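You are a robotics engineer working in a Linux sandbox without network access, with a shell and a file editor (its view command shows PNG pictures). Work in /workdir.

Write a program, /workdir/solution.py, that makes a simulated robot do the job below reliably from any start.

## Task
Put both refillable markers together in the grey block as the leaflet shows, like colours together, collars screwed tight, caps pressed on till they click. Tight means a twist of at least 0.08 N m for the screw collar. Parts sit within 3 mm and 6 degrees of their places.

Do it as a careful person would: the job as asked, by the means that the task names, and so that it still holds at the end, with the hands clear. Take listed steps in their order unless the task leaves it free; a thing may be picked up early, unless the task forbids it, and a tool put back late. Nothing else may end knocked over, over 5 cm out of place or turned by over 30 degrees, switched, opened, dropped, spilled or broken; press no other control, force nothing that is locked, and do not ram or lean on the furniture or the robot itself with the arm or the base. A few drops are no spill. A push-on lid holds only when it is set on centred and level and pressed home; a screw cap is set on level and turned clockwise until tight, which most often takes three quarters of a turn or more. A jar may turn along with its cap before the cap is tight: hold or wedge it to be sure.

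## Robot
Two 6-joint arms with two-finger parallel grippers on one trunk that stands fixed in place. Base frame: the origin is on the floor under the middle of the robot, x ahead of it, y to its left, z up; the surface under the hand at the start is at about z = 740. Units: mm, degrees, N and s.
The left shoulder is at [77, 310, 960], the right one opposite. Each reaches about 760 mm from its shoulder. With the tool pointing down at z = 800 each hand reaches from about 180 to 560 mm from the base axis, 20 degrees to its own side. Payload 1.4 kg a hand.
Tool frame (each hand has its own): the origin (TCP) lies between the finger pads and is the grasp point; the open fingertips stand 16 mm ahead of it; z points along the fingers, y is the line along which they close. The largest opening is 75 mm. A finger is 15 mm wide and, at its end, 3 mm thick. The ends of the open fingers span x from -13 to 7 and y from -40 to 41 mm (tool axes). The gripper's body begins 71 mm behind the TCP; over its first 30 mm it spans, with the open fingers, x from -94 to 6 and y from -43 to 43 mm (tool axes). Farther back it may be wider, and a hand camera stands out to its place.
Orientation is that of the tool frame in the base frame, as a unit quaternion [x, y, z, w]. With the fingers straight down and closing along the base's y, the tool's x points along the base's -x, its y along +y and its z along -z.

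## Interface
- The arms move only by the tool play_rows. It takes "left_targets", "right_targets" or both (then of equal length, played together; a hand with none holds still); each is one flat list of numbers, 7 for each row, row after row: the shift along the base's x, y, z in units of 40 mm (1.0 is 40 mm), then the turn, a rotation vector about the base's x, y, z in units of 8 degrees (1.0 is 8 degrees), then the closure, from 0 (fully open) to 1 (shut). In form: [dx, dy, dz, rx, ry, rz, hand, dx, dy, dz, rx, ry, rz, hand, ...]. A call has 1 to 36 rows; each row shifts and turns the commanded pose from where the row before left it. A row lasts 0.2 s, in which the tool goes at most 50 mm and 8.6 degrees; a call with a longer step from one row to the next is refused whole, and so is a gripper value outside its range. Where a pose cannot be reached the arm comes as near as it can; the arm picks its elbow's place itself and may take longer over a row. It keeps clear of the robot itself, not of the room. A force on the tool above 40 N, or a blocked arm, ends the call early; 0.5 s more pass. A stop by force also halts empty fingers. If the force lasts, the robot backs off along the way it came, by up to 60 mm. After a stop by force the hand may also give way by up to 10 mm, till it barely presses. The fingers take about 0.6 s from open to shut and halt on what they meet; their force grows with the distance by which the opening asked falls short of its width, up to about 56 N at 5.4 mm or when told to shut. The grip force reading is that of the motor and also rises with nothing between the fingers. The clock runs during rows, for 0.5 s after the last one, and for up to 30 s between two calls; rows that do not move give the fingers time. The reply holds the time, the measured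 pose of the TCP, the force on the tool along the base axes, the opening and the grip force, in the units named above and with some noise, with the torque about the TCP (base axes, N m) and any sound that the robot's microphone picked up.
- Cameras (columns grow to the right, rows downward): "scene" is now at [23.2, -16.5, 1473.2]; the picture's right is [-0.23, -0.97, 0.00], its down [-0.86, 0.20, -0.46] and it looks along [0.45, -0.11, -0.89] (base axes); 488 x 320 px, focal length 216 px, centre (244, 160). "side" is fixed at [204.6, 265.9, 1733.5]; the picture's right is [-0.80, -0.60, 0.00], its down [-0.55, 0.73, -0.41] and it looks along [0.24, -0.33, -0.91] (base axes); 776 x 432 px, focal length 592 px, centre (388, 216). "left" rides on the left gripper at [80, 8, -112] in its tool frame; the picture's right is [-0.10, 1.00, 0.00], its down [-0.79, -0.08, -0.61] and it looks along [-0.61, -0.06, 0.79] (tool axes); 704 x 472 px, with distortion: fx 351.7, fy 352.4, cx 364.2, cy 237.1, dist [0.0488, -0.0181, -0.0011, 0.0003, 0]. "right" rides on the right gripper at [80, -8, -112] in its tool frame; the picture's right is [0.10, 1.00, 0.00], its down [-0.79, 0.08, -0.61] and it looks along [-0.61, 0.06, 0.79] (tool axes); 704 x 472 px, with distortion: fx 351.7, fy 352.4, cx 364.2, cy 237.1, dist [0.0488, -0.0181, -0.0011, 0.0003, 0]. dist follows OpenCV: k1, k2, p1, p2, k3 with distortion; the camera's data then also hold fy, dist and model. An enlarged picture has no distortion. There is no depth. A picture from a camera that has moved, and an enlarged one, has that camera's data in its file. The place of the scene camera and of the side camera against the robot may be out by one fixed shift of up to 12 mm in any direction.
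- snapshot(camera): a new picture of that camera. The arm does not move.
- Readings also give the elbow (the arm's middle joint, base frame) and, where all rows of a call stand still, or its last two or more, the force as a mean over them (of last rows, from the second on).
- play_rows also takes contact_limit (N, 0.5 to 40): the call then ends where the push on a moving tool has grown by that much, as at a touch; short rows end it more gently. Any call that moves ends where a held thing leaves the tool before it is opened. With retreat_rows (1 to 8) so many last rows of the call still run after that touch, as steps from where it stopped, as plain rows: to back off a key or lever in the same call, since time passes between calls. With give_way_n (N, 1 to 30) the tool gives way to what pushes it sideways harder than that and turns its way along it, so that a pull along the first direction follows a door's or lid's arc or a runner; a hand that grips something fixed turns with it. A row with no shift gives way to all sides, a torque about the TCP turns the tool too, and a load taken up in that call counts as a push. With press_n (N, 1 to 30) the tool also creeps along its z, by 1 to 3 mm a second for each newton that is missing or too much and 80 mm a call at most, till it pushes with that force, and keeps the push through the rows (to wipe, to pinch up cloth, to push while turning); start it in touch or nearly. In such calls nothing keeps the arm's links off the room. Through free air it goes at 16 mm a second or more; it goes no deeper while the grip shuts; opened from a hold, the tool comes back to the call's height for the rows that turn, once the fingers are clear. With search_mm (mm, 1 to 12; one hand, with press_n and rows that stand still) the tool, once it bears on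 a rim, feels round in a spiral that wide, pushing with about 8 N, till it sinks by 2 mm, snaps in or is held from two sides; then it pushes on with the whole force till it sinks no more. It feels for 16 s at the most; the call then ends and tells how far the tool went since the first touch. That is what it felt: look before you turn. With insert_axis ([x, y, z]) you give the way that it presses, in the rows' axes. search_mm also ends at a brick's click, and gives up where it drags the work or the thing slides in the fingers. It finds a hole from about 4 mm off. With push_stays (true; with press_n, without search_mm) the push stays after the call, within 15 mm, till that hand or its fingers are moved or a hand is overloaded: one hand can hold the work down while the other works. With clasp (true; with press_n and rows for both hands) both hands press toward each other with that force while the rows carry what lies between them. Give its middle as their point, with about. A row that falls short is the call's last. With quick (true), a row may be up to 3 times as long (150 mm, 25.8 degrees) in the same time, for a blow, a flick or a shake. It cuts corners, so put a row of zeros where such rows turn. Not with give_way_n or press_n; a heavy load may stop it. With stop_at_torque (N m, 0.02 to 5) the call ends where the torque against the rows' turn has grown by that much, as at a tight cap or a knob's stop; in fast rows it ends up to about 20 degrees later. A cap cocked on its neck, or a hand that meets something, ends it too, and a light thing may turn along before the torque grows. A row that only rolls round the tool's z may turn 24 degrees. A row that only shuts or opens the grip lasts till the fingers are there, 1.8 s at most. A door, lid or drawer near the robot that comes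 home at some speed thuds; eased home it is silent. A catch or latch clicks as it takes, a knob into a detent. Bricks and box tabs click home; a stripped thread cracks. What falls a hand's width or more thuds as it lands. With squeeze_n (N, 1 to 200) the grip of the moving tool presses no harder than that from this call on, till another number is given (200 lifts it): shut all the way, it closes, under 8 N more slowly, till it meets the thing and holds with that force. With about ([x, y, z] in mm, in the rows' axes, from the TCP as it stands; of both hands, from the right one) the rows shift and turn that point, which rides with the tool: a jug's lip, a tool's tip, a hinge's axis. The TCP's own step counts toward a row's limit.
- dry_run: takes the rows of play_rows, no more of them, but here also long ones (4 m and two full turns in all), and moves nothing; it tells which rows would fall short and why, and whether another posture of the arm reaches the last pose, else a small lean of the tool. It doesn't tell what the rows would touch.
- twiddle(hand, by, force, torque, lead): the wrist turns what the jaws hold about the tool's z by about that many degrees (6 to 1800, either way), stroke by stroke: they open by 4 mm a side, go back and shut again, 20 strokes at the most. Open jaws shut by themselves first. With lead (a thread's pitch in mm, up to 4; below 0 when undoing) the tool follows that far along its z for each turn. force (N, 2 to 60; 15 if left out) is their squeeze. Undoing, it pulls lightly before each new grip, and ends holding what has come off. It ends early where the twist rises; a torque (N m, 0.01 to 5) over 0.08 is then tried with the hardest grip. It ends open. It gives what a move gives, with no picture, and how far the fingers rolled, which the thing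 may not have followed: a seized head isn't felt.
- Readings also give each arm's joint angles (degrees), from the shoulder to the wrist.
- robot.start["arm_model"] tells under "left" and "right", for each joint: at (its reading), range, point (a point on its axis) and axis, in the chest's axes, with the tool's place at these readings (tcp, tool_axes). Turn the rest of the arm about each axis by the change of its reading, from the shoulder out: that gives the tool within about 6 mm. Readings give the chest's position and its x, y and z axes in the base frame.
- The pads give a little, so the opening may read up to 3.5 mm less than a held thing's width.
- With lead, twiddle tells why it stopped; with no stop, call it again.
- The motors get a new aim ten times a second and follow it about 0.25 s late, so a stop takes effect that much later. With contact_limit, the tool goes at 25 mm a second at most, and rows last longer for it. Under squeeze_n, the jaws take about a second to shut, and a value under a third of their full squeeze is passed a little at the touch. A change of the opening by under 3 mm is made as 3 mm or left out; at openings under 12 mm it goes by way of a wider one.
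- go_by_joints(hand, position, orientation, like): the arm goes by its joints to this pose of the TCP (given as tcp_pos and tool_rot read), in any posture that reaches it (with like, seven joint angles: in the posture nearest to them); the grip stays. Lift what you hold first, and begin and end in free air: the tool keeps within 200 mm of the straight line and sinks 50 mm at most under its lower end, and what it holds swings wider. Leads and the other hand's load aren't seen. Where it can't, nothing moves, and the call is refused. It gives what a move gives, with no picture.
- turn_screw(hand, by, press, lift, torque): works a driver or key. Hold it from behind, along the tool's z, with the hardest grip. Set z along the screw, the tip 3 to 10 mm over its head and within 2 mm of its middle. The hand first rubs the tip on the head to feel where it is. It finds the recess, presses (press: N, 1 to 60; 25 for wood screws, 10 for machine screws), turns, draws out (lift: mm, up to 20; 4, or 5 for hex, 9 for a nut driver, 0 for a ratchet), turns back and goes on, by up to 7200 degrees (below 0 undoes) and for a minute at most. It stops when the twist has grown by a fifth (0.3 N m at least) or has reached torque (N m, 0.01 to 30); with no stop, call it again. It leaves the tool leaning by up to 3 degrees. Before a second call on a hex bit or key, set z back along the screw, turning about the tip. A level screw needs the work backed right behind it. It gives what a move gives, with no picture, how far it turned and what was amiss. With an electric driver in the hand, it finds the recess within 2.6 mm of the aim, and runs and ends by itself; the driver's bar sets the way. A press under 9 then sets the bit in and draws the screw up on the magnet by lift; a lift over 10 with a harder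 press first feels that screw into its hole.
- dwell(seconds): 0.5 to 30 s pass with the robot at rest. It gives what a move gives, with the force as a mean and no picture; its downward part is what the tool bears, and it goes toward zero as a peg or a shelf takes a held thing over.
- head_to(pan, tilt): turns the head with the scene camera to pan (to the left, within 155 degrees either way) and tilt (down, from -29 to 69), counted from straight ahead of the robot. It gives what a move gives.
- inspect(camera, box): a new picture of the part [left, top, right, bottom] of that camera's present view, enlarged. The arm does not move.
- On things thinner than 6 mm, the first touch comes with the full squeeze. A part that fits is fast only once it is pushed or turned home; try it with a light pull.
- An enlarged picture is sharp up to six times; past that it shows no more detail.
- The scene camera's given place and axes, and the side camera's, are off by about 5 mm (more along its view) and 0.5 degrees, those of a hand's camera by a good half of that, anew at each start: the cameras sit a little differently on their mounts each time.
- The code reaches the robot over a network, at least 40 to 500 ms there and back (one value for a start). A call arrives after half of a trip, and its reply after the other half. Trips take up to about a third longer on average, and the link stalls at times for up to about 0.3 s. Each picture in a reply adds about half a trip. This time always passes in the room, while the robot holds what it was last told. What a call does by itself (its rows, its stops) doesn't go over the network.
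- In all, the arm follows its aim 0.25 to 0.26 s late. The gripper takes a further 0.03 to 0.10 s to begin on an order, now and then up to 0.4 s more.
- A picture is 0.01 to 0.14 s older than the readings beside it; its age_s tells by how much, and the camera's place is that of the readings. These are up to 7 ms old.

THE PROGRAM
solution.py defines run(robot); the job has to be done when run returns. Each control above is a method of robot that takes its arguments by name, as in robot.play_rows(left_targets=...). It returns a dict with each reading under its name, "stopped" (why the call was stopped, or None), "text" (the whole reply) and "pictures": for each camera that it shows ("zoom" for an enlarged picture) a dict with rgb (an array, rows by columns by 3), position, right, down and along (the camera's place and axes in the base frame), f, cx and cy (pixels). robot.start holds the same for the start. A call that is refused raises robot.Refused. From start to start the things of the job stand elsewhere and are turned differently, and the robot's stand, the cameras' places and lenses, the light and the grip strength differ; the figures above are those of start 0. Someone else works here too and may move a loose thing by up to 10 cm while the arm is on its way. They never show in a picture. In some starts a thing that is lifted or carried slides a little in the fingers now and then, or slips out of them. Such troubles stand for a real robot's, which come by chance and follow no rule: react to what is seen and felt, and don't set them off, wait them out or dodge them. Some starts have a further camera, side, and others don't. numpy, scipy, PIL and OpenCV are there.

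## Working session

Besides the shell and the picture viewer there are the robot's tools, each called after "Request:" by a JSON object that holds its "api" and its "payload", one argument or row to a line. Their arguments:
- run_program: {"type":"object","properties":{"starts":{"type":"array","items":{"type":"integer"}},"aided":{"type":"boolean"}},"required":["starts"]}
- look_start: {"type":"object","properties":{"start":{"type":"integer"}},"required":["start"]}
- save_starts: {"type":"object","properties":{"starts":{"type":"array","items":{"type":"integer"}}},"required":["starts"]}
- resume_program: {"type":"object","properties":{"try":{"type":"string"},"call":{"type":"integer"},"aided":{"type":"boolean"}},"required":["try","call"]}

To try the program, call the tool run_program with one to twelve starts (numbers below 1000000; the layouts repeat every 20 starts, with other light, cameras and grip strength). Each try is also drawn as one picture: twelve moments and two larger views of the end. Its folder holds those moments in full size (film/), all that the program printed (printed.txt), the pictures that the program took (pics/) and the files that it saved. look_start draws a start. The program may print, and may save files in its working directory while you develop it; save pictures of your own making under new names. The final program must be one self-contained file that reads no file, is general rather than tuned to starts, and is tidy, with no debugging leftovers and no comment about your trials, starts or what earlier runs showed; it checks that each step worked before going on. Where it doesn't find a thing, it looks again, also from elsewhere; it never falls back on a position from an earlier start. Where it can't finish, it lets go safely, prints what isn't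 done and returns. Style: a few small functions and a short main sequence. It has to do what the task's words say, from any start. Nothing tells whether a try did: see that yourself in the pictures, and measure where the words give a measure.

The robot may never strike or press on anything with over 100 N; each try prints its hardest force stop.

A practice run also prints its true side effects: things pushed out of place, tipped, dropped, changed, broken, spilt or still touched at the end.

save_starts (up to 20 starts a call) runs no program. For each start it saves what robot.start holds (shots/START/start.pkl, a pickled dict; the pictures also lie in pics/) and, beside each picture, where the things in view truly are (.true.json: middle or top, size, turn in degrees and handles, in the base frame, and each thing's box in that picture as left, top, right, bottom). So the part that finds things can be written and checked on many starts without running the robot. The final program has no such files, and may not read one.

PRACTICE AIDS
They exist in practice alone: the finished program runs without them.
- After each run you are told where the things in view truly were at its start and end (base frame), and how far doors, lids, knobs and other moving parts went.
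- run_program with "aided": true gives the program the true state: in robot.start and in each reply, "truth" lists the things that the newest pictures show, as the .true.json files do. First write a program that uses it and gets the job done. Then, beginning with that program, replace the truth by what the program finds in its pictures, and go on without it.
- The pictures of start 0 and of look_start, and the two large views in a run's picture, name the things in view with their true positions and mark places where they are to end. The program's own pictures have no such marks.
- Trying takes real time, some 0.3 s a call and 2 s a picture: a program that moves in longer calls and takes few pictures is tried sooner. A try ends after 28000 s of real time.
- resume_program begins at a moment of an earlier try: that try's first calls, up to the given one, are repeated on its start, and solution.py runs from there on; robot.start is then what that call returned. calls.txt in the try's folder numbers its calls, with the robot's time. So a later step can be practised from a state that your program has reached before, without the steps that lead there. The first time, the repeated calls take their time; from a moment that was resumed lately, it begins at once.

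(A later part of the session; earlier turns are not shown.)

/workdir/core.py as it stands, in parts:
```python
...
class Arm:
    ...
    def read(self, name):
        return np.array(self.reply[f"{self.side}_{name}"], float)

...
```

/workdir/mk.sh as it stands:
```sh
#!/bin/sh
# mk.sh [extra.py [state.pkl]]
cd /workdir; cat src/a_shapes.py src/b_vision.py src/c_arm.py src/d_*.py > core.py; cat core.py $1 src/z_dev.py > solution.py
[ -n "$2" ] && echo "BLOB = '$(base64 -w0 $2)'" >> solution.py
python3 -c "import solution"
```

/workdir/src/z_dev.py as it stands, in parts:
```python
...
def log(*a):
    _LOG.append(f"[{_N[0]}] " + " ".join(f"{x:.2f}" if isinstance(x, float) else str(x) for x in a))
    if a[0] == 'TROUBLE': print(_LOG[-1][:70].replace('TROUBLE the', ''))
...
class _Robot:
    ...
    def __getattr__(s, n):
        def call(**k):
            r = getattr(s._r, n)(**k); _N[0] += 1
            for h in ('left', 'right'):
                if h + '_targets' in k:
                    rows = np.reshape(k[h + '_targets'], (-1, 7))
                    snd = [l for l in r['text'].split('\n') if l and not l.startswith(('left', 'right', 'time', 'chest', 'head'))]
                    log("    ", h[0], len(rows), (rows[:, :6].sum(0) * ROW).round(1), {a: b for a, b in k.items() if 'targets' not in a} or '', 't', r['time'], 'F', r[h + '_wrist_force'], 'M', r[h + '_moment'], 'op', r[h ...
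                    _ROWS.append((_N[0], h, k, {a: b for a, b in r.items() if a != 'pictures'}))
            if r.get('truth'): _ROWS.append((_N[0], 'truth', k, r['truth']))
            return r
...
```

```bash
cd /workdir && cat src/c_arm.py src/x7.py
```

```text
# ---------------------------------------------------------------- arms

# The block is out of reach of upright fingers, so they lean. A hand's pose is that of an upright
# frame on the axis of what it pinches, level with the lowest corner of the fingertips.
TOOL = frame((-3.5, 0, 17.5), (0, 148, 0))
ROW = np.array([40, 40, 40, 8, 8, 8])
ARRIVAL = [(0, 5, 5), (0, 5, 5), (0, 3, 3), (0, 1.5, 2), (0, 0, 1), (0, -1, 0), (0, -1.5, -.7)]
RUB = [(-1, 1.5, 0), (-2, 2, 0), (-3, 0, 0), (-4, -2, -1), (-5, -1, -2), (-5, 1, -2), (-3, 0, -2), (-1, 0, -1)]
# Likely sizes of a reading's errors: the joints' play, offset, sag and coupling, the camera's mount, the board's place.
ERRORS = np.array([.15] + [.08] * 5 + [2] * 6 + [1] * 6 + [.02] * 36 + [3] * 3 + [.4] * 3 + [10] * 3)


class Arm:
    """An arm that learns from its camera how far it truly is from its readings."""

    def __init__(self, robot, side):
        self.robot, self.side, self.reply = robot, side, robot.start
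        self.sign = 1 if side == "left" else -1
        self.model, self.chest = robot.start["arm_model"][side], robot.start["chest position"]
        self.usual = np.array([20. * self.sign, 35, 0, 85, 30, 90, -10 * self.sign])
        self.aim, self.closure, self.clicked = self.read_tool(), 0, False
        self.errors, self.doubt = 0 * ERRORS, np.diag(ERRORS ** 2)
        self.camera = View(robot.start["pictures"][side])
        self.mount, self.jaws = inv(self.aim) @ self.camera.read, np.eye(4)
        self.load, self.hold = None, None
        self.note(self.aim)

    def read(self, name):
        return np.array(self.reply[f"{self.side}_{name}"], float)

    def read_tool(self):
        return frame(self.read("tcp_pos"), Rotation.from_quat(self.read("tool_rot")).as_rotvec(degrees=True))

    def chain(self, joints):
        """The tool's pose at these joint angles, with a point and the axis of each joint."""
        link, points, axes = frame(self.chest), [], []
        for point, axis, angle in zip(np.array(self.model["point"]), np.array(self.model["axis"]), joints - self.model["at"]):
            points.append(apply(link, point))
            axes.append(link[:3, :3] @ axis)
            link = link @ frame(point, axis * angle) @ frame(-point)
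        tool = frame(self.model["tcp"], Rotation.from_matrix(np.transpose(self.model["tool_axes"])).as_rotvec(degrees=True))
        return link @ tool, np.array(points), np.array(axes)

    def posture(self, tool, joints):
        """The joint angles, starting from these, that bring the tool to a pose, and how each joint moves it there."""
        for _ in range(15):
            reached, points, axes = self.chain(joints)
            slopes = np.vstack([np.radians(np.cross(axes, reached[:3, 3] - points)).T, axes.T])
            change = solve(slopes.T @ slopes + .02 * np.eye(len(joints)), slopes.T @ gap(reached, tool))
            joints = joints + change / max(1, abs(change).max() / 20)
            if abs(change).max() < .05:
                break
        return joints, slopes

    def effects(self, tool):
        """How each of the errors shifts and turns a tool that is read at this pose."""
        joints, slopes = self.posture(tool, self.read("joint angles"))
        bends, slopes = (joints - self.usual)[slopes.any(0)], slopes[:, slopes.any(0)]
        return np.hstack([slopes, slopes, slopes * slopes[2] / 7, np.kron(bends, slopes), np.kron(np.eye(2), tool[:3, :3]), np.eye(6, 3)])

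    def learn(self, view, points, normals):
        """Correct the errors by a view whose pose is known from these edges, unless that is too unlikely: a Kalman step."""
        self.errors[:6], self.doubt[:6], self.doubt[:, :6] = 0, 0, np.diag(ERRORS ** 2)[:, :6]
        slopes = view.slopes(lambda step: apply(moved(self.tool, step) @ inv(self.tool), points), normals, 6)
        effects, noise = self.effects(self.tool), np.diag(np.square([.2] * 3 + [.06] * 3)) + 2 * inv(slopes.T @ slopes + 1e-4 * np.eye(6))
        weight, news = inv(effects @ self.doubt @ effects.T + noise), gap(self.tool, view.pose @ inv(self.mount)) - effects @ self.errors
        likely = news @ weight @ news < 13 ** 2
        log("learn", float(np.sqrt(news @ weight @ news)), len(points))
        if likely:
            gain = self.doubt @ effects.T @ weight
            self.errors, self.doubt = self.errors + gain @ news, self.doubt - gain @ effects @ self.doubt
        self.note(self.tool)
        return likely

    def note(self, tool):
        """Take in a new reading of the tool's pose."""
        self.tool, believed = tool, moved(tool, self.effects(tool) @ self.errors)
        self.pose, self.camera.pose = believed @ self.jaws @ inv(TOOL), believed @ self.mount
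        if self.load:
            self.load.pose = self.pose @ self.hold

    def fingers(self):
        return [Thing(finger_pair(piece, self.read("opening")), self.pose @ TOOL, .7) for piece in (FINGERTIP, SHANK)]

    def from_shoulder(self, pose):
        return (pose[:3, 3] - self.chest - self.model["point"][0])[:2]

    def facing(self, pose):
        """An upright pose at that place, turned as suits this arm."""
        x, y = self.from_shoulder(pose)
        return upright(pose, np.degrees(np.arctan2(y, x)) - 10 * self.sign)

    def look(self, points=None):
        """A picture from the hand's camera, enlarged about these points if any are given."""
        box = [0, 0, *map(int, self.camera.size)] if points is None else self.camera.box(points)
        view = View(self.robot.inspect(camera=self.side, box=box)["pictures"]["zoom"])
        self.note(view.read @ inv(self.mount))
        view.pose = self.camera.pose
        return view

    def rows(self, steps):
        return {f"{self.side}_targets": [float(number) for step in steps for number in (*step / ROW, self.closure)]}

    def play(self, steps, **options):
        """Play one row for each step. Returns why the arm was stopped, if it was."""
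        self.reply = self.robot.play_rows(**self.rows(steps), **options)
        self.clicked |= any(sound in (self.reply.get("heard") or "") for sound in ("snap", "click"))
        self.note(self.read_tool())
        if self.reply["stopped"]:
            self.aim = self.tool
        return self.reply["stopped"]

    def aim_for(self, pose):
        """What the tool has to read for the hand to be at this pose."""
        wanted = tool = pose @ TOOL @ inv(self.jaws)
        for _ in range(3):
            tool = moved(wanted, -self.effects(tool) @ self.errors)
        return tool

    def reaches(self, pose):
        return "in reach" in self.robot.dry_run(**self.rows([gap(self.aim, self.aim_for(pose))]))["text"]

    def follow(self, path, **options):
        """Lead the hand through these poses, one row each after the first."""
        aims = [self.aim, *map(self.aim_for, path)]
        self.aim, (first, *steps) = aims[-1], [gap(a, b) for a, b in zip(aims, aims[1:])]
        rows = 1 + int(max(norm(first[:3]) / 48, norm(first[3:]) / 8.4))
        return self.play([first / rows] * rows + steps, **options)

    def path(self, goal, stride):
        way = gap(self.pose, goal)
        count = min(26, 1 + int(max(norm(way[:3]) / stride, norm(way[3:]) / 6)))
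        return [moved(self.pose, way * (row + 1) / count) for row in range(count)]

    def go(self, goal, stride=25, then=()):
        if self.follow([*self.path(goal, stride), *then]):
            raise Trouble(f"the {self.side} arm was stopped")
        if self.load and not self.holds(self.load):
            raise Trouble(f"the {self.load.name} has slipped")

    def fly(self, goal):
        """Move through free air, where a large miss means that the command is not where it was thought to be."""
        for _ in range(3):
            self.go(goal)
            if norm(gap(self.aim, self.tool)) < 4.5:
                return
            self.aim = self.tool

    def settle(self, goal, stride=12, arrival=ARRIVAL):
        """Arrive always from the same side, so that play and friction act alike, and allow for the miss next time."""
        first, *rest = [goal @ frame((x, self.sign * y, z)) for x, y, z in (*arrival, (0, 0, 0))]
        self.go(first, stride, rest)
        self.aim = moved(self.aim, .45 * gap(goal, self.pose))

    def grip(self, opening, squeeze=20):
        self.closure = 1 - opening / 75
        if self.play([np.zeros(6)] * 2, squeeze_n=squeeze):
            self.play([np.zeros(6)] * 3)

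    def holds(self, part):
        return self.read("opening") > part.kind.width / 2 and self.read("grasp_force") > .8


_travel, _install, _todo, _rnd = travel, install, set(), [None]
CHANCE = dict(barrel=.4, ball=.3, valve=.6, ring=.6, collar=.8, nib=1, cap=1)


def travel(bench, arm, goal):
    part = arm.load
    if not part or part.name not in _todo:
        return _travel(bench, arm, goal)
    _todo.discard(part.name); rnd = _rnd[0]
    if rnd.uniform() < .2:
        _travel(bench, arm, goal); bench.sight(arm)
        arm.go(up(-rnd.uniform(0, 10)) @ frame(rnd.normal(0, 1.2, 3)) @ goal)
        arm.grip(part.kind.width + 6)
        log("DROP", part.name, "over", arm.pose[:3, 3])
        raise Trouble("d")
    beyond = max(arm.pose[0, 3], goal[0, 3]) + 105
    tops = [p.surround(0)[:, 2].max() for p in bench.things(but=part)[1:] if p.pose[0, 3] < beyond]
    height = max([TABLE_Z + 50, *tops]) + 15 + arm.pose[2, 3] - part.surround(0)[:, 2].min()
    top, rise = up(max(0, height - arm.pose[2, 3])) @ arm.pose, rnd.uniform() < .55
    if not rise: arm.fly(top)
    way = gap(arm.pose, top if rise else up(max(0, height - goal[2, 3])) @ goal); n = 2 + int(max(norm(way[:3]) / 25, norm(way[3:]) / 6)); k = rnd.integers(0, n - 1)
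    rows = [float(x) for i in range(min(n, k + 2)) for x in (*way / n / ROW, arm.closure if i < k else 1 - (part.kind.width + 6) / 75)]
    arm.reply = bench.robot.play_rows(**{f"{arm.side}_targets": rows}); arm.note(arm.read_tool()); arm.aim = arm.tool
    log("DROP", part.name, rise, arm.pose[:3, 3])
    raise Trouble("d")


def install(bench, part):
    if _rnd[0] is None: _rnd[0] = np.random.default_rng(int(bench.robot.start["pictures"]["scene"]["rgb"].sum()) % 9999 + SEED)
    forced, n0 = _rnd[0].uniform() < CHANCE[part.noun], _N[0]
    if forced: _todo.add(part.name)
    _install(bench, part)
    log("RESULT", part.name, forced, part.done, n0, _N[0])
    if not part.done: _print("FAILED", part.name, forced, n0, _N[0])


SEED = 0
_print = print
def print(*a):
    if not a[0].startswith(("Trouble", "[")): _print(*a)
```

```bash
cd /workdir && head -c 29000 src/d_task.py
```

```text
# ---------------------------------------------------------------- finding things

# For each kind of part, in the leaflet's order: its size, the height and force at which it is held, by how many
# percent that flattens it, and the heights in the marker at which its foot enters and is let go.
Kind = namedtuple("Kind", "solids width height hold squeeze squash mouth seat")
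KINDS = {
    "barrel": Kind(BARREL, 32, 84, 45, 20, 0, BLOCK_TOP - POCKET_FLOOR, 0),
    "ball": Kind(BALL, 12, 12, 3.3, 10, 0, 86, 84),
    "valve": Kind(VALVE, 14, 31, 22.6, 15, 0, 84, 66),
    "ring": Kind(RING, 21, 10, 1.8, 3, 10, 97, 86),
    "collar": Kind(COLLAR, 27.5, 42, 10, 25, 0, 96, 79),
    "nib": Kind(NIB, 12, 33, 18, 10, 10, 112, 97),
    "cap": Kind(CAP, 33.5, 65, 25, 20, 0, 130, 72),
}
# How each is told from afar, the plainest first: its outline, its colour if that is not its marker's,
# the heights at which the colour shows, the score that leaves no doubt that it stands, and the least score.
LOOKS = {
    "cap": (CAP, None, (10, 30, 50), .55, .5),
    "collar": (COLLAR, None, (8, 20, 35), .52, .47),
    "barrel": (BARREL, None, (75,), .47, .4),
    "ring": (RING, "black", (2, 11), .55, .55),
    "valve": (VALVE, "green", (15, 25), .42, .29),
    "ball": (BALL_GLINT, "chrome", (4, 6, 8), .3, .3),
    "nib": (NIB, "white", (13, 20, 27), .42, .42),
}
RACK_HOLE = [Lathe([(13, 0), (13, 10)])]
SHOULDER, PITCH = 70, 3
GOOD = .55


class Part(Thing):
    def __init__(self, colour, noun):
        self.colour, self.noun, self.name, self.kind = colour, noun, f"{colour} {noun}", KINDS[noun]
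        self.radius, self.twist = self.kind.solids[-1].r.max(), 8 * (noun == "barrel")
        self.flat = 81 if noun == "valve" else 90
        self.placed = self.done = self.handled = False
        self.missed_at, self.failed = [], []
        super().__init__(self.kind.solids)

    def surround(self, margin):
        return around(self.pose, self.kind.width / 2 + margin + 3, -margin, self.kind.height + margin)

    def middle(self):
        return self.pose @ up(self.kind.height / 2)

    def lies(self):
        return tilt_of(self.pose) > 10

    def resting(self, tilt):
        """Its pose when it is tilted that far towards x, with its middle over the origin and its lowest point level with it."""
        shape, half, angle = self.solids[-1], self.kind.height / 2, np.radians(tilt)
        return frame((0, 0, max(shape.r * abs(np.sin(angle)) + (half - shape.z) * np.cos(angle))), (0, tilt, 0)) @ up(-half)

    def lose(self):
        self.missed_at.append(Thing(self.solids, self.pose, 10))
        raise Trouble(f"the {self.name} is not where it was")


def around(pose, radius, low, high):
    return apply(pose, [(radius * np.cos(a), radius * np.sin(a), z) for a in np.arange(8) * np.pi / 4 for z in (low, high)])


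def level(things, height):
    """Stand things upright about a point on the first one's axis: a tilt that a picture gives them is the camera's."""
    pivot = things[0].pose @ up(height)
    for thing in things:
        thing.pose = upright(pivot) @ inv(pivot) @ thing.pose


def refine(view, things, others, pivot, spread, squash=0, least=GOOD):
    """Move the things to where the view shows them: close by, unless they match clearly better within the full spread."""
    match, poses = fit(view, things, others, pivot, np.divide(spread, 4), False, squash)
    margin = .1 / len(things) * (match > .65)
    if match + margin < .93:
        farther = fit(view, things, others, pivot, spread, True, squash)
        if farther[0] > match + margin:
            match, poses = farther
    if match > least:
        for thing, pose in zip(things, poses):
            thing.pose = pose
    return match


class Bench:
    """Where everything is."""

    def __init__(self, robot):
        self.robot, self.head = robot, None
        self.arms = {"orange": Arm(robot, "left"), "blue": Arm(robot, "right")}
        self.board, self.block = Thing(BOARD), Thing(BLOCK)
        self.parts = [Part(colour, noun) for noun in KINDS for colour in POCKETS]

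    def things(self, but=None):
        return [thing for thing in (self.block, *self.parts) if thing.pose is not None and thing is not but]

    def marker(self, colour, but=None):
        return [part for part in self.parts if part.placed and part.colour == colour and part is not but]

    def seat(self, part):
        """The foot of the marker that the part belongs to."""
        marker = self.marker(part.colour, but=part)
        return marker[0].pose if marker else self.block.pose @ frame((0, POCKETS[part.colour], POCKET_FLOOR))

    def look(self, points):
        return View(self.robot.inspect(camera="scene", box=self.head.box(points))["pictures"]["zoom"], self.head.pose)

    def find_board(self):
        for pan, tilt in ((0, 55), (15, 48), (-15, 62)):
            self.robot.head_to(pan=pan, tilt=tilt)
            self.head = View(self.robot.snapshot(camera="scene")["pictures"]["scene"])
            area, turns = frame((480, 0, TABLE_Z + BOARD_TOP)), [spin(yaw) for yaw in range(-90, 90, 2)]
            self.board.pose = self.block.pose = search(self.head, BOARD, area, (200, 240), 8, turns)[1]
            view = self.look(around(self.board.pose, 300, 0, 0))
            for _ in range(2):
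                match = refine(view, [self.board, self.block], [], self.board.pose, [10, 10, 20, 2, 2, 3])
            if match > .7:
                self.head.pose = upright(self.board.pose) @ inv(self.board.pose) @ self.head.pose
                self.board.pose = self.block.pose = upright(self.board.pose)
                return
        raise Trouble("the board with the block is not to be seen")

    def ground(self, point, ray):
        """Where a ray through this point first meets block, board or table."""
        for height, half in ((BLOCK_TOP, HALF_BLOCK), (0, HALF_BOARD), (-BOARD_TOP, np.inf)):
            met = point + ray * (self.board.pose[2, 3] + height - point[2]) / ray[2]
            if all(abs(apply(inv(self.board.pose), met)[:2]) < half):
                return met

    def spot(self, view, part, area):
        """Search an area for a loose part, standing or else lying, but not where the hand has missed it twice."""
        solids, colour, heights, plain, least = LOOKS[part.noun]
        clues = colour or part.colour, heights, self.things(but=part)[1:] + part.missed_at[:-1]
        standing = [spin(yaw) for yaw in range(-40, 50, 10)] if part.twist else [up(3 * (part.noun == "ball"))]
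        score, pose = search(view, solids, area, (130, 170), 1.5, standing, *clues)
        if (score < plain or part.missed_at) and part.noun != "ball":
            lying = [spin(yaw) @ part.resting(part.flat) for yaw in range(0, 360, 10)]
            score, pose = max((score, pose), search(view, solids, area, (130, 170), 1.5, lying, *clues), key=lambda find: find[0])
        foot = np.r_[apply(pose, (0, 0, part.kind.height / 2))[:2], area[2, 3]]
        pose = frame(self.ground(foot, foot - view.pose[:3, 3]) - foot) @ pose
        log("survey", part.name, float(score), pose[:3, 3], float(tilt_of(pose)))
        if score > least:
            if part.pose is not None and norm(gap(part.pose, pose)[:3]) > 8: log("TROUBLE", "moved", part.name, gap(part.pose, pose)[:3].round(), round(tilt_of(pose)))
            part.pose = pose
        return score > least

    def find_parts(self, colour):
        """Look for a marker's loose parts from the head and from the hand, ever farther afield. Returns those not found."""
        arm = self.arms[colour]
        missing = [part for noun in LOOKS for part in self.parts if part.name == f"{colour} {noun}" and not part.placed]
        for y, x, look in product((170, -170, 480), (0, -240), (self.look, arm.look)):
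            if missing:
                area = self.board.pose @ frame((x, y * arm.sign, 0))
                view = look(around(area, 140, 0, 80))
                missing = [part for part in missing if not self.spot(view, part, area)]
        return missing

    def sight(self, arm, doubts=(1, 6, 10)):
        """Let the arm learn where it is from how its camera sees block and board, searching ever wider."""
        view, best = arm.look(), 0
        scene = [Thing(thing.solids, thing.pose, 2.5) for thing in (self.board, *self.things(but=arm.load))]
        hand = arm.fingers() + [arm.load] * bool(arm.load)
        for doubt in doubts:
            hiding = scene + [Thing(thing.solids, view.pose @ inv(arm.camera.pose) @ thing.pose, 1) for thing in hand]
            match, poses = fit(view, scene[:2], hiding, self.block.pose, [2 + doubt] * 3 + [.6 + doubt / 6] * 3, doubt > 1)
            if match > best + .03:
                best, view.pose = match, self.board.pose @ inv(poses[0]) @ view.pose
            if best > .9:
                break
        log("sight", float(best), gap(arm.pose, view.pose @ inv(arm.camera.pose) @ arm.pose))
        return best > .78 and arm.learn(view, *view.outline(scene[:2], hiding)[::2])

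    def measure(self, arm, view, things, pivot, spread, squash=0, least=GOOD):
        racks = [Thing(RACK_HOLE, part.pose, .7) for part in self.parts
                 if part in things and part.noun in ("valve", "nib") and not (part.placed or part is arm.load or part.lies())]
        return refine(view, things, self.things() + racks + arm.fingers(), pivot, spread, squash, least) > least


def see_loose(bench, arm, part, margin):
    view = arm.look(part.surround(margin))
    pivot, spread = part.pose @ up(part.kind.hold), [5, 5, 5, 6, 4, 0] if part.lies() else [5, 5, 4, 1.5, 1.5, part.twist]
    in_cup = part.noun == "ball" and bench.measure(arm, view, [part, Thing(BALL_CUP, part.pose)], pivot, spread, least=.68)
    if not in_cup and not bench.measure(arm, view, [part], pivot, spread):
        part.lose()
    if not part.lies():
        level([part], part.kind.hold)


def see_held(bench, arm, view):
    """Measure how the load sits in the fingers. Soft or lying parts show too faintly there to be missed by sight."""
    part, soft = arm.load, arm.load.kind.squash
    spread = [1, 1, 1 if part.noun == "ring" else 4, 2, 6, 0] if soft else [4, 1, 4, 2, 8, part.twist]
    if part.noun != "ball":
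        seen = bench.measure(arm, view, [part], arm.pose @ up(4), spread, soft, .9 if part.noun == "nib" else GOOD)
        if not (seen or soft or part.lies()):
            raise Trouble(f"the {part.name} is not to be seen in the fingers")
    arm.hold = inv(arm.pose) @ part.pose
    log('hold', gap(np.eye(4), arm.hold @ up(part.kind.hold)))


def see_joint(bench, arm, part):
    """Measure a part and its marker in one picture. Returns the height of the part's foot in the marker."""
    below = bench.marker(part.colour, but=part)
    if not below:
        bench.sight(arm)
    mouth = bench.seat(part) @ up(min(84, part.kind.mouth))
    view = arm.look(np.vstack([around(mouth, 26, -45, 0), part.surround(8)]))
    if part is arm.load:
        see_held(bench, arm, view)
    if below and not bench.measure(arm, view, bench.marker(part.colour), mouth, [4, 4, 3, 1.5, 1.5, 0, 3 * part.placed]):
        raise Trouble(f"the {part.colour} marker is not where it was")
    spread = [4, 4, .3, 1, 1, part.twist] if part.noun in ("barrel", "ring") else [.5, .5, 2, 2, 2, 0]
    if part.placed and not bench.measure(arm, view, [part], part.pose @ up(part.kind.height / 2), spread):
        raise Trouble(f"the {part.name} is not in its seat")
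    if below:
        level(bench.marker(part.colour), 84)
    log("joint", part.name, gap(np.eye(4), inv(bench.seat(part)) @ part.pose))
    return (inv(bench.seat(part)) @ part.pose)[2, 3]


# ---------------------------------------------------------------- handling

TURNS = (0, -20, 20, -40, 40, -60, 60)
NEAR_SPOT, FAR_SPOT = (-218, 275), (-190, 60)


def travel(bench, arm, goal):
    """Rise over all that is not well beyond the way, and go to above the goal."""
    beyond = max(arm.pose[0, 3], goal[0, 3]) + 105
    tops = [part.surround(0)[:, 2].max() for part in bench.things(but=arm.load)[1:] if part.pose[0, 3] < beyond]
    height = max([TABLE_Z + 50, *tops]) + 15 + (arm.pose[2, 3] - arm.load.surround(0)[:, 2].min() if arm.load else 0)
    for pose in (arm.pose, goal):
        arm.fly(up(max(0, height - pose[2, 3])) @ pose)


def rest(bench, arm):
    travel(bench, arm, frame((330, 330 * arm.sign, TABLE_Z + 200)))


def find_fingers(arm):
    """Measure where the fingers are against the hand's camera, over one background after another."""
    best = GOOD
    for place in ((280, 200, 110), (340, 130, 110), (330, 300, 150)):
        arm.fly(frame(np.multiply(place, (1, arm.sign, 1)) + (0, 0, TABLE_Z), (0, 30, 0)))
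        view = arm.look(apply(arm.pose @ TOOL, list(product((-25, 15), (-52, 52), (-10, 22)))))
        tips, shanks = arm.fingers()
        for _ in range(3):
            match = refine(view, [tips], [shanks], tips.pose, [4, 4, 4, .3, .3, .3])
            shanks.pose = tips.pose
        if match > best:
            best, arm.jaws = match, arm.jaws @ inv(arm.pose @ TOOL) @ tips.pose
            arm.note(arm.tool)
        if best > .8:
            return


def calibrate(bench, arm):
    find_fingers(arm)
    arm.closure, seen = .8, 0
    for x, y, z, pitch in ((-65, 80, 135, 17), (-40, 90, 110, 0), (-130, 90, 110, 0), (-130, 90, 40, 0)):
        arm.fly(arm.facing(bench.block.pose @ frame((x, y * arm.sign, z))) @ frame(turn=(0, pitch, 0)))
        seen += bench.sight(arm, (10, 25, 10, 20, 5)) and bench.sight(arm)
    rest(bench, arm)
    if seen < 2:
        raise Trouble(f"the {arm.side} hand's camera does not find the block")


def clashes(bench, arm, part, hand):
    """How much is in the way of the fingers, the camera and its view of a part, or has been at a pose like this."""
    eye = (hand @ TOOL @ arm.mount)[:3, 3]
    fingers = [apply(hand @ TOOL, finger_points(part.kind.width + spare)) for spare in (0, 16)]
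    points = np.vstack([*fingers, eye + list(product((-20, 0, 20), repeat=3))])
    others, middle = bench.things(but=part), part.middle()[:3, 3]
    touches = sum(thing.hides(points, eye - 1e4 * DOWN, 1.5).sum() for thing in (*others, Thing(RACKS, bench.board.pose)))
    touches += sum(points[:, 2] < bench.ground(middle, DOWN)[2] - 3)
    hidden = any(thing.hides([middle], eye, 5) for thing in others)
    return 10 * np.sqrt(touches) + 25 * hidden + 50 * sum(norm(gap(hand, failed)) < 15 for failed in part.failed)


def usual_grasp(arm, part):
    return arm.facing(part.pose) @ up(part.kind.hold)


def grasps(bench, arm, part):
    """Poses of the hand for taking a part across its axis, each with how awkward it is for what follows."""
    usual, seat, height = usual_grasp(arm, part), bench.seat(part), part.kind.height
    askew = (yaw_of(inv(usual) @ part.pose @ inv(seat) @ arm.facing(seat)) + 45) % 90 - 45 if part.twist else 0
    for turn in () if part.lies() else TURNS:
        yield abs(turn) / 100, usual @ spin(askew - np.clip(askew, -22, 22) + turn)
    best = min(max(22, part.kind.hold + 3.5), height - 5)
    for along, lean, side, flip in product({best, 5, height - 5}, (-38, 0, 15, 30, 45), (0, -18, 18, -35, 35), (1, -1)):
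        z = (usual @ frame(turn=(side, -lean, 0)))[:3, :3] @ DOWN
        y = flip * np.cross(z, part.pose[:3, 2])
        if norm(y) > .2:
            pads = part.pose @ up(along)
            pads[:3, :3] = np.transpose([np.cross(y, z) / norm(y), y / norm(y), z])
            hand = pads @ frame((-2, 0, part.radius / 4 - 14)) @ inv(TOOL)
            slant, turn = slant_of(inv(hand) @ part.pose), abs(yaw_of(inv(usual) @ hand))
            if turn < 115 and -173 < slant < 107:
                yield 20 + abs(slant) / 6 + turn / 20 + abs(side) / 6 + 10 * (along != best), hand


def choose_grasp(bench, arm, part):
    for cost, hand in sorted(grasps(bench, arm, part), key=lambda grasp: grasp[0] + clashes(bench, arm, part, grasp[1])):
        log("grasp", part.name, float(cost), clashes(bench, arm, part, hand), gap(np.eye(4), inv(usual_grasp(arm, part)) @ hand))
        if arm.reaches(hand):
            return hand
    raise Trouble(f"the {part.name} is out of reach")


def make_out(bench, arm, part):
    """See from near by how a part stands or lies, whichever way it has fallen."""
    area, (solids, colour, heights, *_) = frame(bench.ground(part.middle()[:3, 3], DOWN)), LOOKS[part.noun]
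    lookout = min([arm.facing(area) @ spin(turn) @ frame((-70, 0, 70)) for turn in TURNS], key=partial(clashes, bench, arm, part))
    travel(bench, arm, lookout)
    bench.sight(arm)
    wide, close = (arm.look(around(area, radius, 0, part.kind.height + 10)) for radius in (150, part.kind.height / 2 + 22))
    others, finds = bench.things(but=part) + arm.fingers(), []
    for tilt in range(0, 91 if part.noun == "ring" else 181, 15):
        postures = [spin(yaw) @ part.resting(tilt) for yaw in range(0, 360, 12)]
        guess = Thing(part.solids, search(wide, solids, area, (25, 25), 1, postures, colour or part.colour, heights)[1])
        middle = guess.pose @ up(part.kind.height / 2)
        match = refine(close, [guess], others, middle, [5, 5, 5, 6, 6, part.twist]) if guess.pose is not area else 0
        finds.append((match + .06 * (tilt_of(guess.pose) < 10), guess.pose))
    match, pose = max(finds, key=lambda find: find[0])
    log("made", part.name, float(match), pose[:3, 3], pose[:3, 2], " ".join(f"{tilt_of(p):.0f}:{q:.2f}" for q, p in finds)); save(bench, wide=wide, close=close, part=part.name, area=area, others=others)
    if match < GOOD:
        part.failed.append(lookout)
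        part.lose()
    part.pose = pose
    if not part.lies():
        level([part], part.kind.hold)


def hover(bench, arm, part, hand):
    arm.closure = 1 - (part.kind.width + 16) / 75
    travel(bench, arm, hand)
    bench.sight(arm)
    arm.settle(up(part.surround(0)[:, 2].max() + 14 - hand[2, 3]) @ hand, 20)


def reach_for(bench, arm, part, hand):
    """Bring the open fingers round a part, steering by the hand's camera."""
    grasp = inv(part.pose) @ hand
    hover(bench, arm, part, hand)
    ease = 3.5 if part.lies() else 2.5 if part.kind.width > 25 else 1
    for attempt, slack in enumerate((.8, 1, 1.2, 1.5, 2.2, 3.5, 6)):
        if part.placed:
            see_joint(bench, arm, part)
        else:
            see_loose(bench, arm, part, 6 if attempt else 14)
        miss = (inv(arm.pose) @ part.pose @ grasp)[:3, 3]
        log("pick", part.name, miss)
        if all(abs(miss) < ease * slack * np.array([1, .8, .6])):
            return
        arm.settle(part.pose @ grasp)
    raise Trouble(f"the fingers do not get to the {part.name}")


def pick(bench, arm, part, hand):
    part.handled = True
    part.failed.append(hand)
    reach_for(bench, arm, part, hand)
    arm.grip(17.7 if part.noun == "ring" else 0, part.kind.squeeze)
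    log("grip", part.name, arm.read("opening"), arm.read("grasp_force"))
    if not arm.holds(part) or arm.read("opening") > (2 * part.radius if part.lies() else part.kind.width) + 1.5:
        raise Trouble(f"the {part.name} was not caught properly")
    arm.load, arm.hold = part, inv(arm.pose) @ part.pose
    part.placed, part.missed_at, part.failed = False, [], []
    arm.hold[1, 3] -= apply(arm.hold, (0, 0, part.kind.hold))[1]
    arm.go(up(15) @ arm.pose, 4)
    see_held(bench, arm, arm.look(part.surround(12)))


def release(bench, arm):
    """Open the fingers. Over its marker the load should end in its seat, elsewhere on what is below."""
    part, arm.load = arm.load, None
    arm.grip(part.kind.width + 16)
    part.placed = norm((part.pose - bench.seat(part))[:2, 3]) < 12
    if part.placed:
        part.pose = bench.seat(part) @ up(16 if part.noun == "ball" else part.kind.seat)
    else:
        part.pose[2, 3] = bench.ground(part.pose[:3, 3], DOWN)[2]


def set_down(bench, arm):
    """Put the load on the bare table: upright if the hand can lean far enough, else along the arm's reach."""
    part, slant = arm.load, slant_of(arm.hold)
    tilt = 0 if -83 < slant < 26 else np.copysign(part.flat, slant)
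    x, y = NEAR_SPOT if tilt > 0 or tilt - slant > 35 else FAR_SPOT
    goal = arm.facing(bench.board.pose @ frame((x, y * arm.sign, -BOARD_TOP))) @ part.resting(tilt)
    hand = goal @ inv(frame(arm.hold[:3, 3], (0, slant, 0)))
    log("down", part.name, float(slant), float(tilt), x)
    travel(bench, arm, hand)
    bench.sight(arm)
    arm.fly(up(25) @ hand)
    bench.sight(arm)
    arm.go(hand, 4)
    release(bench, arm)


def fetch(bench, arm, part):
    """Take up a part. One that has fallen over or is hemmed in is taken as it can be, put down better and taken again."""
    bench.find_parts(part.colour)
    if part.pose is None:
        raise Trouble(f"the {part.name} is not to be found")
    for _ in range(5):
        if part.noun != "ball" and (part.handled or part.lies()):
            make_out(bench, arm, part)
        hand = choose_grasp(bench, arm, part)
        pick(bench, arm, part, hand)
        if tilt_of(hand) < 1 and not part.lies():
            return
        set_down(bench, arm)
    raise Trouble(f"the {part.name} does not stay upright")


# ---------------------------------------------------------------- putting together

def hand_in_marker(bench, arm, place):
    """The pose of the hand that holds its load at that place in its marker, turned to suit the arm."""
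    goal, step = bench.seat(arm.load) @ frame(place), 90 if arm.load.twist else .01
    turn = (yaw_of(arm.facing(goal)) - yaw_of(goal @ inv(arm.hold)) + 180) % 360 - 180
    return goal @ spin(step * round(turn / step)) @ inv(arm.hold)


def line_up(bench, arm, part, place):
    for attempt in range(8):
        arm.settle(hand_in_marker(bench, arm, place))
        see_joint(bench, arm, part)
        miss = gap(part.pose, hand_in_marker(bench, arm, place) @ arm.hold)
        log("line", part.name, miss)
        if norm(miss[:2]) < (1.7 if part.noun in ("ball", "cap") else .55) + .12 * attempt and abs(miss[2:]).max() < 2.3:
            return True
    return False


def lower(bench, arm, part, aside):
    """Lower a lined-up part by stages. Tells whether it got to its seat."""
    kind = part.kind
    for height in (*np.arange(kind.mouth - 4.5, kind.seat + 2, -10), kind.seat - 1):
        for way in ((), RUB):
            arm.settle(hand_in_marker(bench, arm, (*aside, height)), 2, way)
            if see_joint(bench, arm, part) < height + 3:
                break
            log("rub", part.name)
        else:
            log("TROUBLE", f"the {part.name} caught", float(height))
            return False
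        aside = (0, 0)
    return True


def insert(bench, arm, part):
    """Bring a held part into its marker. It is aimed a little short, since a hand that bears on a rim slides forward."""
    mouth, marker = part.kind.mouth, bench.marker(part.colour)
    offset = (inv(marker[0].pose) @ marker[-1].pose)[:2, 3] if part.noun == "collar" else np.zeros(2)
    travel(bench, arm, hand_in_marker(bench, arm, (0, 0, mouth + 15)))
    bench.sight(arm)
    see_joint(bench, arm, part)
    arm.settle(hand_in_marker(bench, arm, (0, 0, mouth + 6)), 20)
    bench.sight(arm)
    see_joint(bench, arm, part)
    for short in (.3, 1, 0, 1.5, .6):
        aside = offset - short * arm.pose[:2, 0]
        if line_up(bench, arm, part, (*aside, mouth + 2.5)) and lower(bench, arm, part, aside):
            return
    raise Trouble(f"the {part.name} does not go in")


def screw(bench, arm, collar):
    """Turn the collar stroke by stroke, till it is down and twice running has not given way to 0.2 N m."""
    def hand(turn):
        return arm.facing(collar.pose @ up(collar.kind.hold)) @ spin(10 * arm.sign + turn)

    for turn in (-38, 38):
        arm.go(hand(turn), 6)
        bench.sight(arm)
        see_joint(bench, arm, collar)
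    stops = 0
    for _ in range(28):
        arm.go(hand(38), 6)
        arm.grip(0, 15)
        stopped = arm.follow([up(-1.5 - PITCH * a / 360) @ hand(38 - a) for a in np.linspace(0, 76, 14)], stop_at_torque=.2)
        log('stroke', stopped, yaw_of(arm.pose), arm.read('moment'), arm.read('wrist_force'), gap(hand(0), arm.pose))
        stops = stops + 1 if "torque" in (stopped or "") else 0
        arm.grip(41)
        collar.pose = up(0 if stopped else -PITCH / 5) @ collar.pose
        if see_joint(bench, arm, collar) < SHOULDER + .5 * stops and stops >= 2:
            collar.pose = bench.seat(collar) @ up(SHOULDER)
            return
        if stops >= 4:
            break
    raise Trouble(f"the {collar.name} does not screw home")


def press(bench, arm, cap):
    """Push the cap down till it clicks, leaning back against the arm's drift."""
    arm.settle(usual_grasp(arm, cap))
    arm.grip(0, 35)
    home = aim = arm.pose
    for depth in range(4, 50, 4):
        if arm.clicked or arm.follow([aim @ frame((-.6 * depth, 0, -depth), (0, .2 * depth, 0))] * 2):
            break
        log("press", depth, gap(np.eye(4), inv(home) @ arm.pose), arm.read("wrist_force"), arm.clicked)
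        aim = moved(aim, gap(arm.pose, home) * (.6, .6, 0, .6, .6, 0))
    arm.follow([home @ up(-2)])
    arm.grip(cap.kind.width + 12)
    if not arm.clicked or see_joint(bench, arm, cap) > SHOULDER + 2:
        raise Trouble(f"the {cap.name} has not clicked home")


def look_again(bench, arm, part):
    """Come back to a part that should be in its seat. A ball is out of sight there, so it must be nowhere else."""
    if part.noun == "ball":
        part.placed = False
        part.placed = part in bench.find_parts(part.colour)
        return
    hover(bench, arm, part, usual_grasp(arm, part))
    try:
        see_joint(bench, arm, part)
    except Trouble:
        part.placed = False
        raise
    if part.noun in FASTEN:
        reach_for(bench, arm, part, usual_grasp(arm, part))


def add(bench, arm, part):
    """Add a part to its marker, from wherever it is now."""
    if part.placed:
        look_again(bench, arm, part)
    if not part.placed:
        if not arm.load:
            fetch(bench, arm, part)
        insert(bench, arm, part)
        release(bench, arm)
    if part.noun != "ball" and see_joint(bench, arm, part) > part.kind.seat + 2.5:
        pick(bench, arm, part, usual_grasp(arm, part))
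        raise Trouble(f"the {part.name} sat too high")
    part.pose = upright(part.pose)
    if part.noun in FASTEN:
        FASTEN[part.noun](bench, arm, part)


FASTEN = {"collar": screw, "cap": press}


def free_hand(bench, arm, part, keep):
    """Get the hand out of the way, empty unless it is to keep what it still holds."""
    arm.play([np.zeros(6)] * 3)
    if not arm.load:
        arm.grip(part.kind.width + 16)
    elif not arm.holds(part):
        release(bench, arm)
    elif keep and tilt_of(arm.hold) < 15:
        return
    else:
        set_down(bench, arm)
    rest(bench, arm)


def attempt(step, bench, *details):
    """Take a step and tell whether it worked."""
    try:
        step(bench, *details)
    except (Trouble, bench.robot.Refused) as trouble:
        print(f"Trouble: {trouble}")
        log("Trouble", trouble); save(bench)
        return False
    return True


def prepare(bench):
    for arm in bench.arms.values():
        rest(bench, arm)
    bench.find_board()
    for colour in POCKETS:
        bench.find_parts(colour)
    for arm in bench.arms.values():
        calibrate(bench, arm)


def install(bench, part):
    arm = bench.arms[part.colour]
    arm.clicked = False
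    for tries in range(1, 9):
        if not part.done:
            part.done = attempt(add, bench, arm, part)
            any(attempt(free_hand, bench, arm, part, tries % 2) for _ in range(3))
    save(bench)


def run(robot):
    bench = Bench(robot)
    if attempt(prepare, bench):
        for part, before in zip(bench.parts, [None] * len(POCKETS) + bench.parts):
            if before is None or before.done:
                install(bench, part)
    left = [part.name for part in bench.parts if not part.done]
    print("Not done: " + ", ".join(left) if left else "Both markers are put together.")
```

```bash
cd /workdir && tail -c +29001 src/d_task.py
```

```text
(no output)
```

```bash
cd /workdir && python3 - <<'E'
s=open('src/z_dev.py').read()
s=s.replace("if h + '_targets' in k:","if n == 'dry_run' and h + '_targets' in k: log('    dry', r['text'][:160].replace('\\n', ' | '))\n                elif h + '_targets' in k:")
open('src/z_dev.py','w').write(s)
E
./mk.sh src/x7.py; cat ed.py; cat lg.sh
```

```text
def sub(p,*pairs):
    s=open(p).read()
    for a,b in pairs:
        if isinstance(a,tuple): i=s.index(a[0]); j=s.index(a[1],i) if a[1] else len(s); s=s[:i]+b+s[j:]
        else:
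            assert s.count(a)==1,a; s=s.replace(a,b)
    open(p,'w').write(s)
#!/bin/sh
# lg.sh RUN FROM TO [exclude]
awk -v a=$2 -v b=$3 '{n=substr($1,2)+0} (n>=a&&n<=b)||$1!~/^\[/' /workdir/runs/$1*/log.txt | grep -v "${4:-     [lr] \|fit board}" | sed 's/ at \[.*//; s/  */ /g; s/orange/o/g; s/blue/b/g' | cut -c1-190
```

Request:
{"api": "run_program", "payload": {
  "starts": [101,104],
  "aided": true
}}

```text
start 101: the program ran to its end; ended at 931 s after 639 calls; force stops 0; side effects: none; picture: runs/036_start101/film.png
truly, at the start (base frame, mm): marker barrel middle [610.0, 135.0, 792.0], turned -90.0 degrees; mixing ball middle [470.0, 230.0, 760.0], turned -90.0 degrees; paint valve middle [470.0, 130.0, 765.0], turned -90.0 degrees; foam ring middle [535.0, 205.0, 755.0], turned -90.0 degrees; felt nib middle [470.0, 180.0, 767.0], turned -90.0 degrees; marker barrel middle [610.0, -135.0, 792.0], turned -90.0 degrees; mixing ball middle [470.0, -230.0, 760.0], turned -90.0 degrees; paint valve middle [470.0, -130.0, 765.0], turned -90.0 degrees; foam ring middle [535.0, -205.0, 755.0], turned -90.0 degrees; felt nib middle [470.0, -180.0, 767.0], turned -90.0 degrees; screw collar middle [537.0, 135.0, 771.0], turned -90.0 degrees; marker cap middle [610.0, 210.0, 782.0], turned -90.0 degrees; screw collar middle [537.0, -135.0, 771.0], turned -90.0 degrees; marker cap middle [610.0, -210.0, 782.0], turned -90.0 degrees; filling block middle [540.0, 0.0, 762.0], turned -90.0 degrees; marker ware board middle [540.0, 0.0, 749.0], turned -90.0 degrees
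truly, at the end (base frame, mm): marker barrel middle [344.0, 157.0, 756.0], turned -129.0 degrees; mixing ball middle [470.0, 230.0, 760.0], turned -90.0 degrees; paint valve middle [470.0, 130.0, 765.0], turned -90.0 degrees; foam ring middle [535.0, 205.0, 755.0], turned -90.0 degrees; felt nib middle [470.0, 180.0, 767.0], turned -90.0 degrees; marker barrel middle [540.0, -45.0, 801.0], turned -90.0 degrees; mixing ball middle [542.0, -44.0, 781.0], turned -84.0 degrees; paint valve middle [540.0, -45.0, 840.0], turned -96.0 degrees; foam ring middle [539.0, -45.0, 850.0], turned -83.0 degrees; felt nib middle [539.0, -45.0, 873.0], turned -81.0 degrees; screw collar middle [537.0, 135.0, 771.0], turned -90.0 degrees; marker cap middle [610.0, 210.0, 782.0], turned -90.0 degrees; screw collar middle [540.0, -45.0, 850.0], turned -75.0 degrees; marker cap middle [540.0, -45.0, 862.0], turned -70.0 degrees; filling block middle [540.0, 0.0, 762.0], turned -90.0 degrees; marker ware board middle [540.0, 0.0, 749.0], turned -90.0 degrees
FAILED orange barrel True 41 269
Not done: orange barrel, orange ball, orange valve, orange ring, orange collar, orange nib, orange cap

start 104: the program ran to its end; ended at 1660 s after 1065 calls; force stops 2, the hardest at 41 N; side effects: none; picture: runs/036_start104/film.png
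truly, at the start (base frame, mm): marker barrel middle [610.0, 135.0, 792.0], turned -90.0 degrees; mixing ball middle [470.0, 230.0, 760.0], turned -90.0 degrees; paint valve middle [470.0, 130.0, 765.0], turned -90.0 degrees; foam ring middle [535.0, 205.0, 755.0], turned -90.0 degrees; felt nib middle [470.0, 180.0, 767.0], turned -90.0 degrees; marker barrel middle [610.0, -135.0, 792.0], turned -90.0 degrees; mixing ball middle [470.0, -230.0, 760.0], turned -90.0 degrees; paint valve middle [470.0, -130.0, 765.0], turned -90.0 degrees; foam ring middle [535.0, -205.0, 755.0], turned -90.0 degrees; felt nib middle [470.0, -180.0, 767.0], turned -90.0 degrees; screw collar middle [537.0, 135.0, 771.0], turned -90.0 degrees; marker cap middle [610.0, 210.0, 782.0], turned -90.0 degrees; screw collar middle [537.0, -135.0, 771.0], turned -90.0 degrees; marker cap middle [610.0, -210.0, 782.0], turned -90.0 degrees
truly, at the end (base frame, mm): marker barrel middle [540.0, 45.0, 801.0], turned -90.0 degrees; mixing ball middle [539.0, 45.0, 781.0], turned -64.0 degrees; paint valve middle [540.0, 45.0, 840.0], turned -99.0 degrees; foam ring middle [540.0, 45.0, 850.0], turned -116.0 degrees; felt nib middle [540.0, 45.0, 873.0], turned -110.0 degrees; marker barrel middle [540.0, -45.0, 801.0], turned -90.0 degrees; paint valve middle [540.0, -44.0, 840.0], turned 163.0 degrees; foam ring middle [540.0, -44.0, 850.0], turned -69.0 degrees; felt nib middle [470.0, -180.0, 767.0], turned -90.0 degrees; screw collar middle [540.0, 45.0, 850.0], turned -99.0 degrees; marker cap middle [540.0, 45.0, 862.0], turned -110.0 degrees; screw collar middle [366.0, -94.0, 754.0], turned 124.0 degrees; marker cap middle [610.0, -210.0, 782.0], turned -90.0 degrees; filling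 block middle [540.0, 0.0, 762.0], turned -90.0 degrees; marker ware board middle [540.0, 0.0, 749.0], turned -90.0 degrees
FAILED blue collar True 733 928
Not done: blue collar, blue nib, blue cap
```

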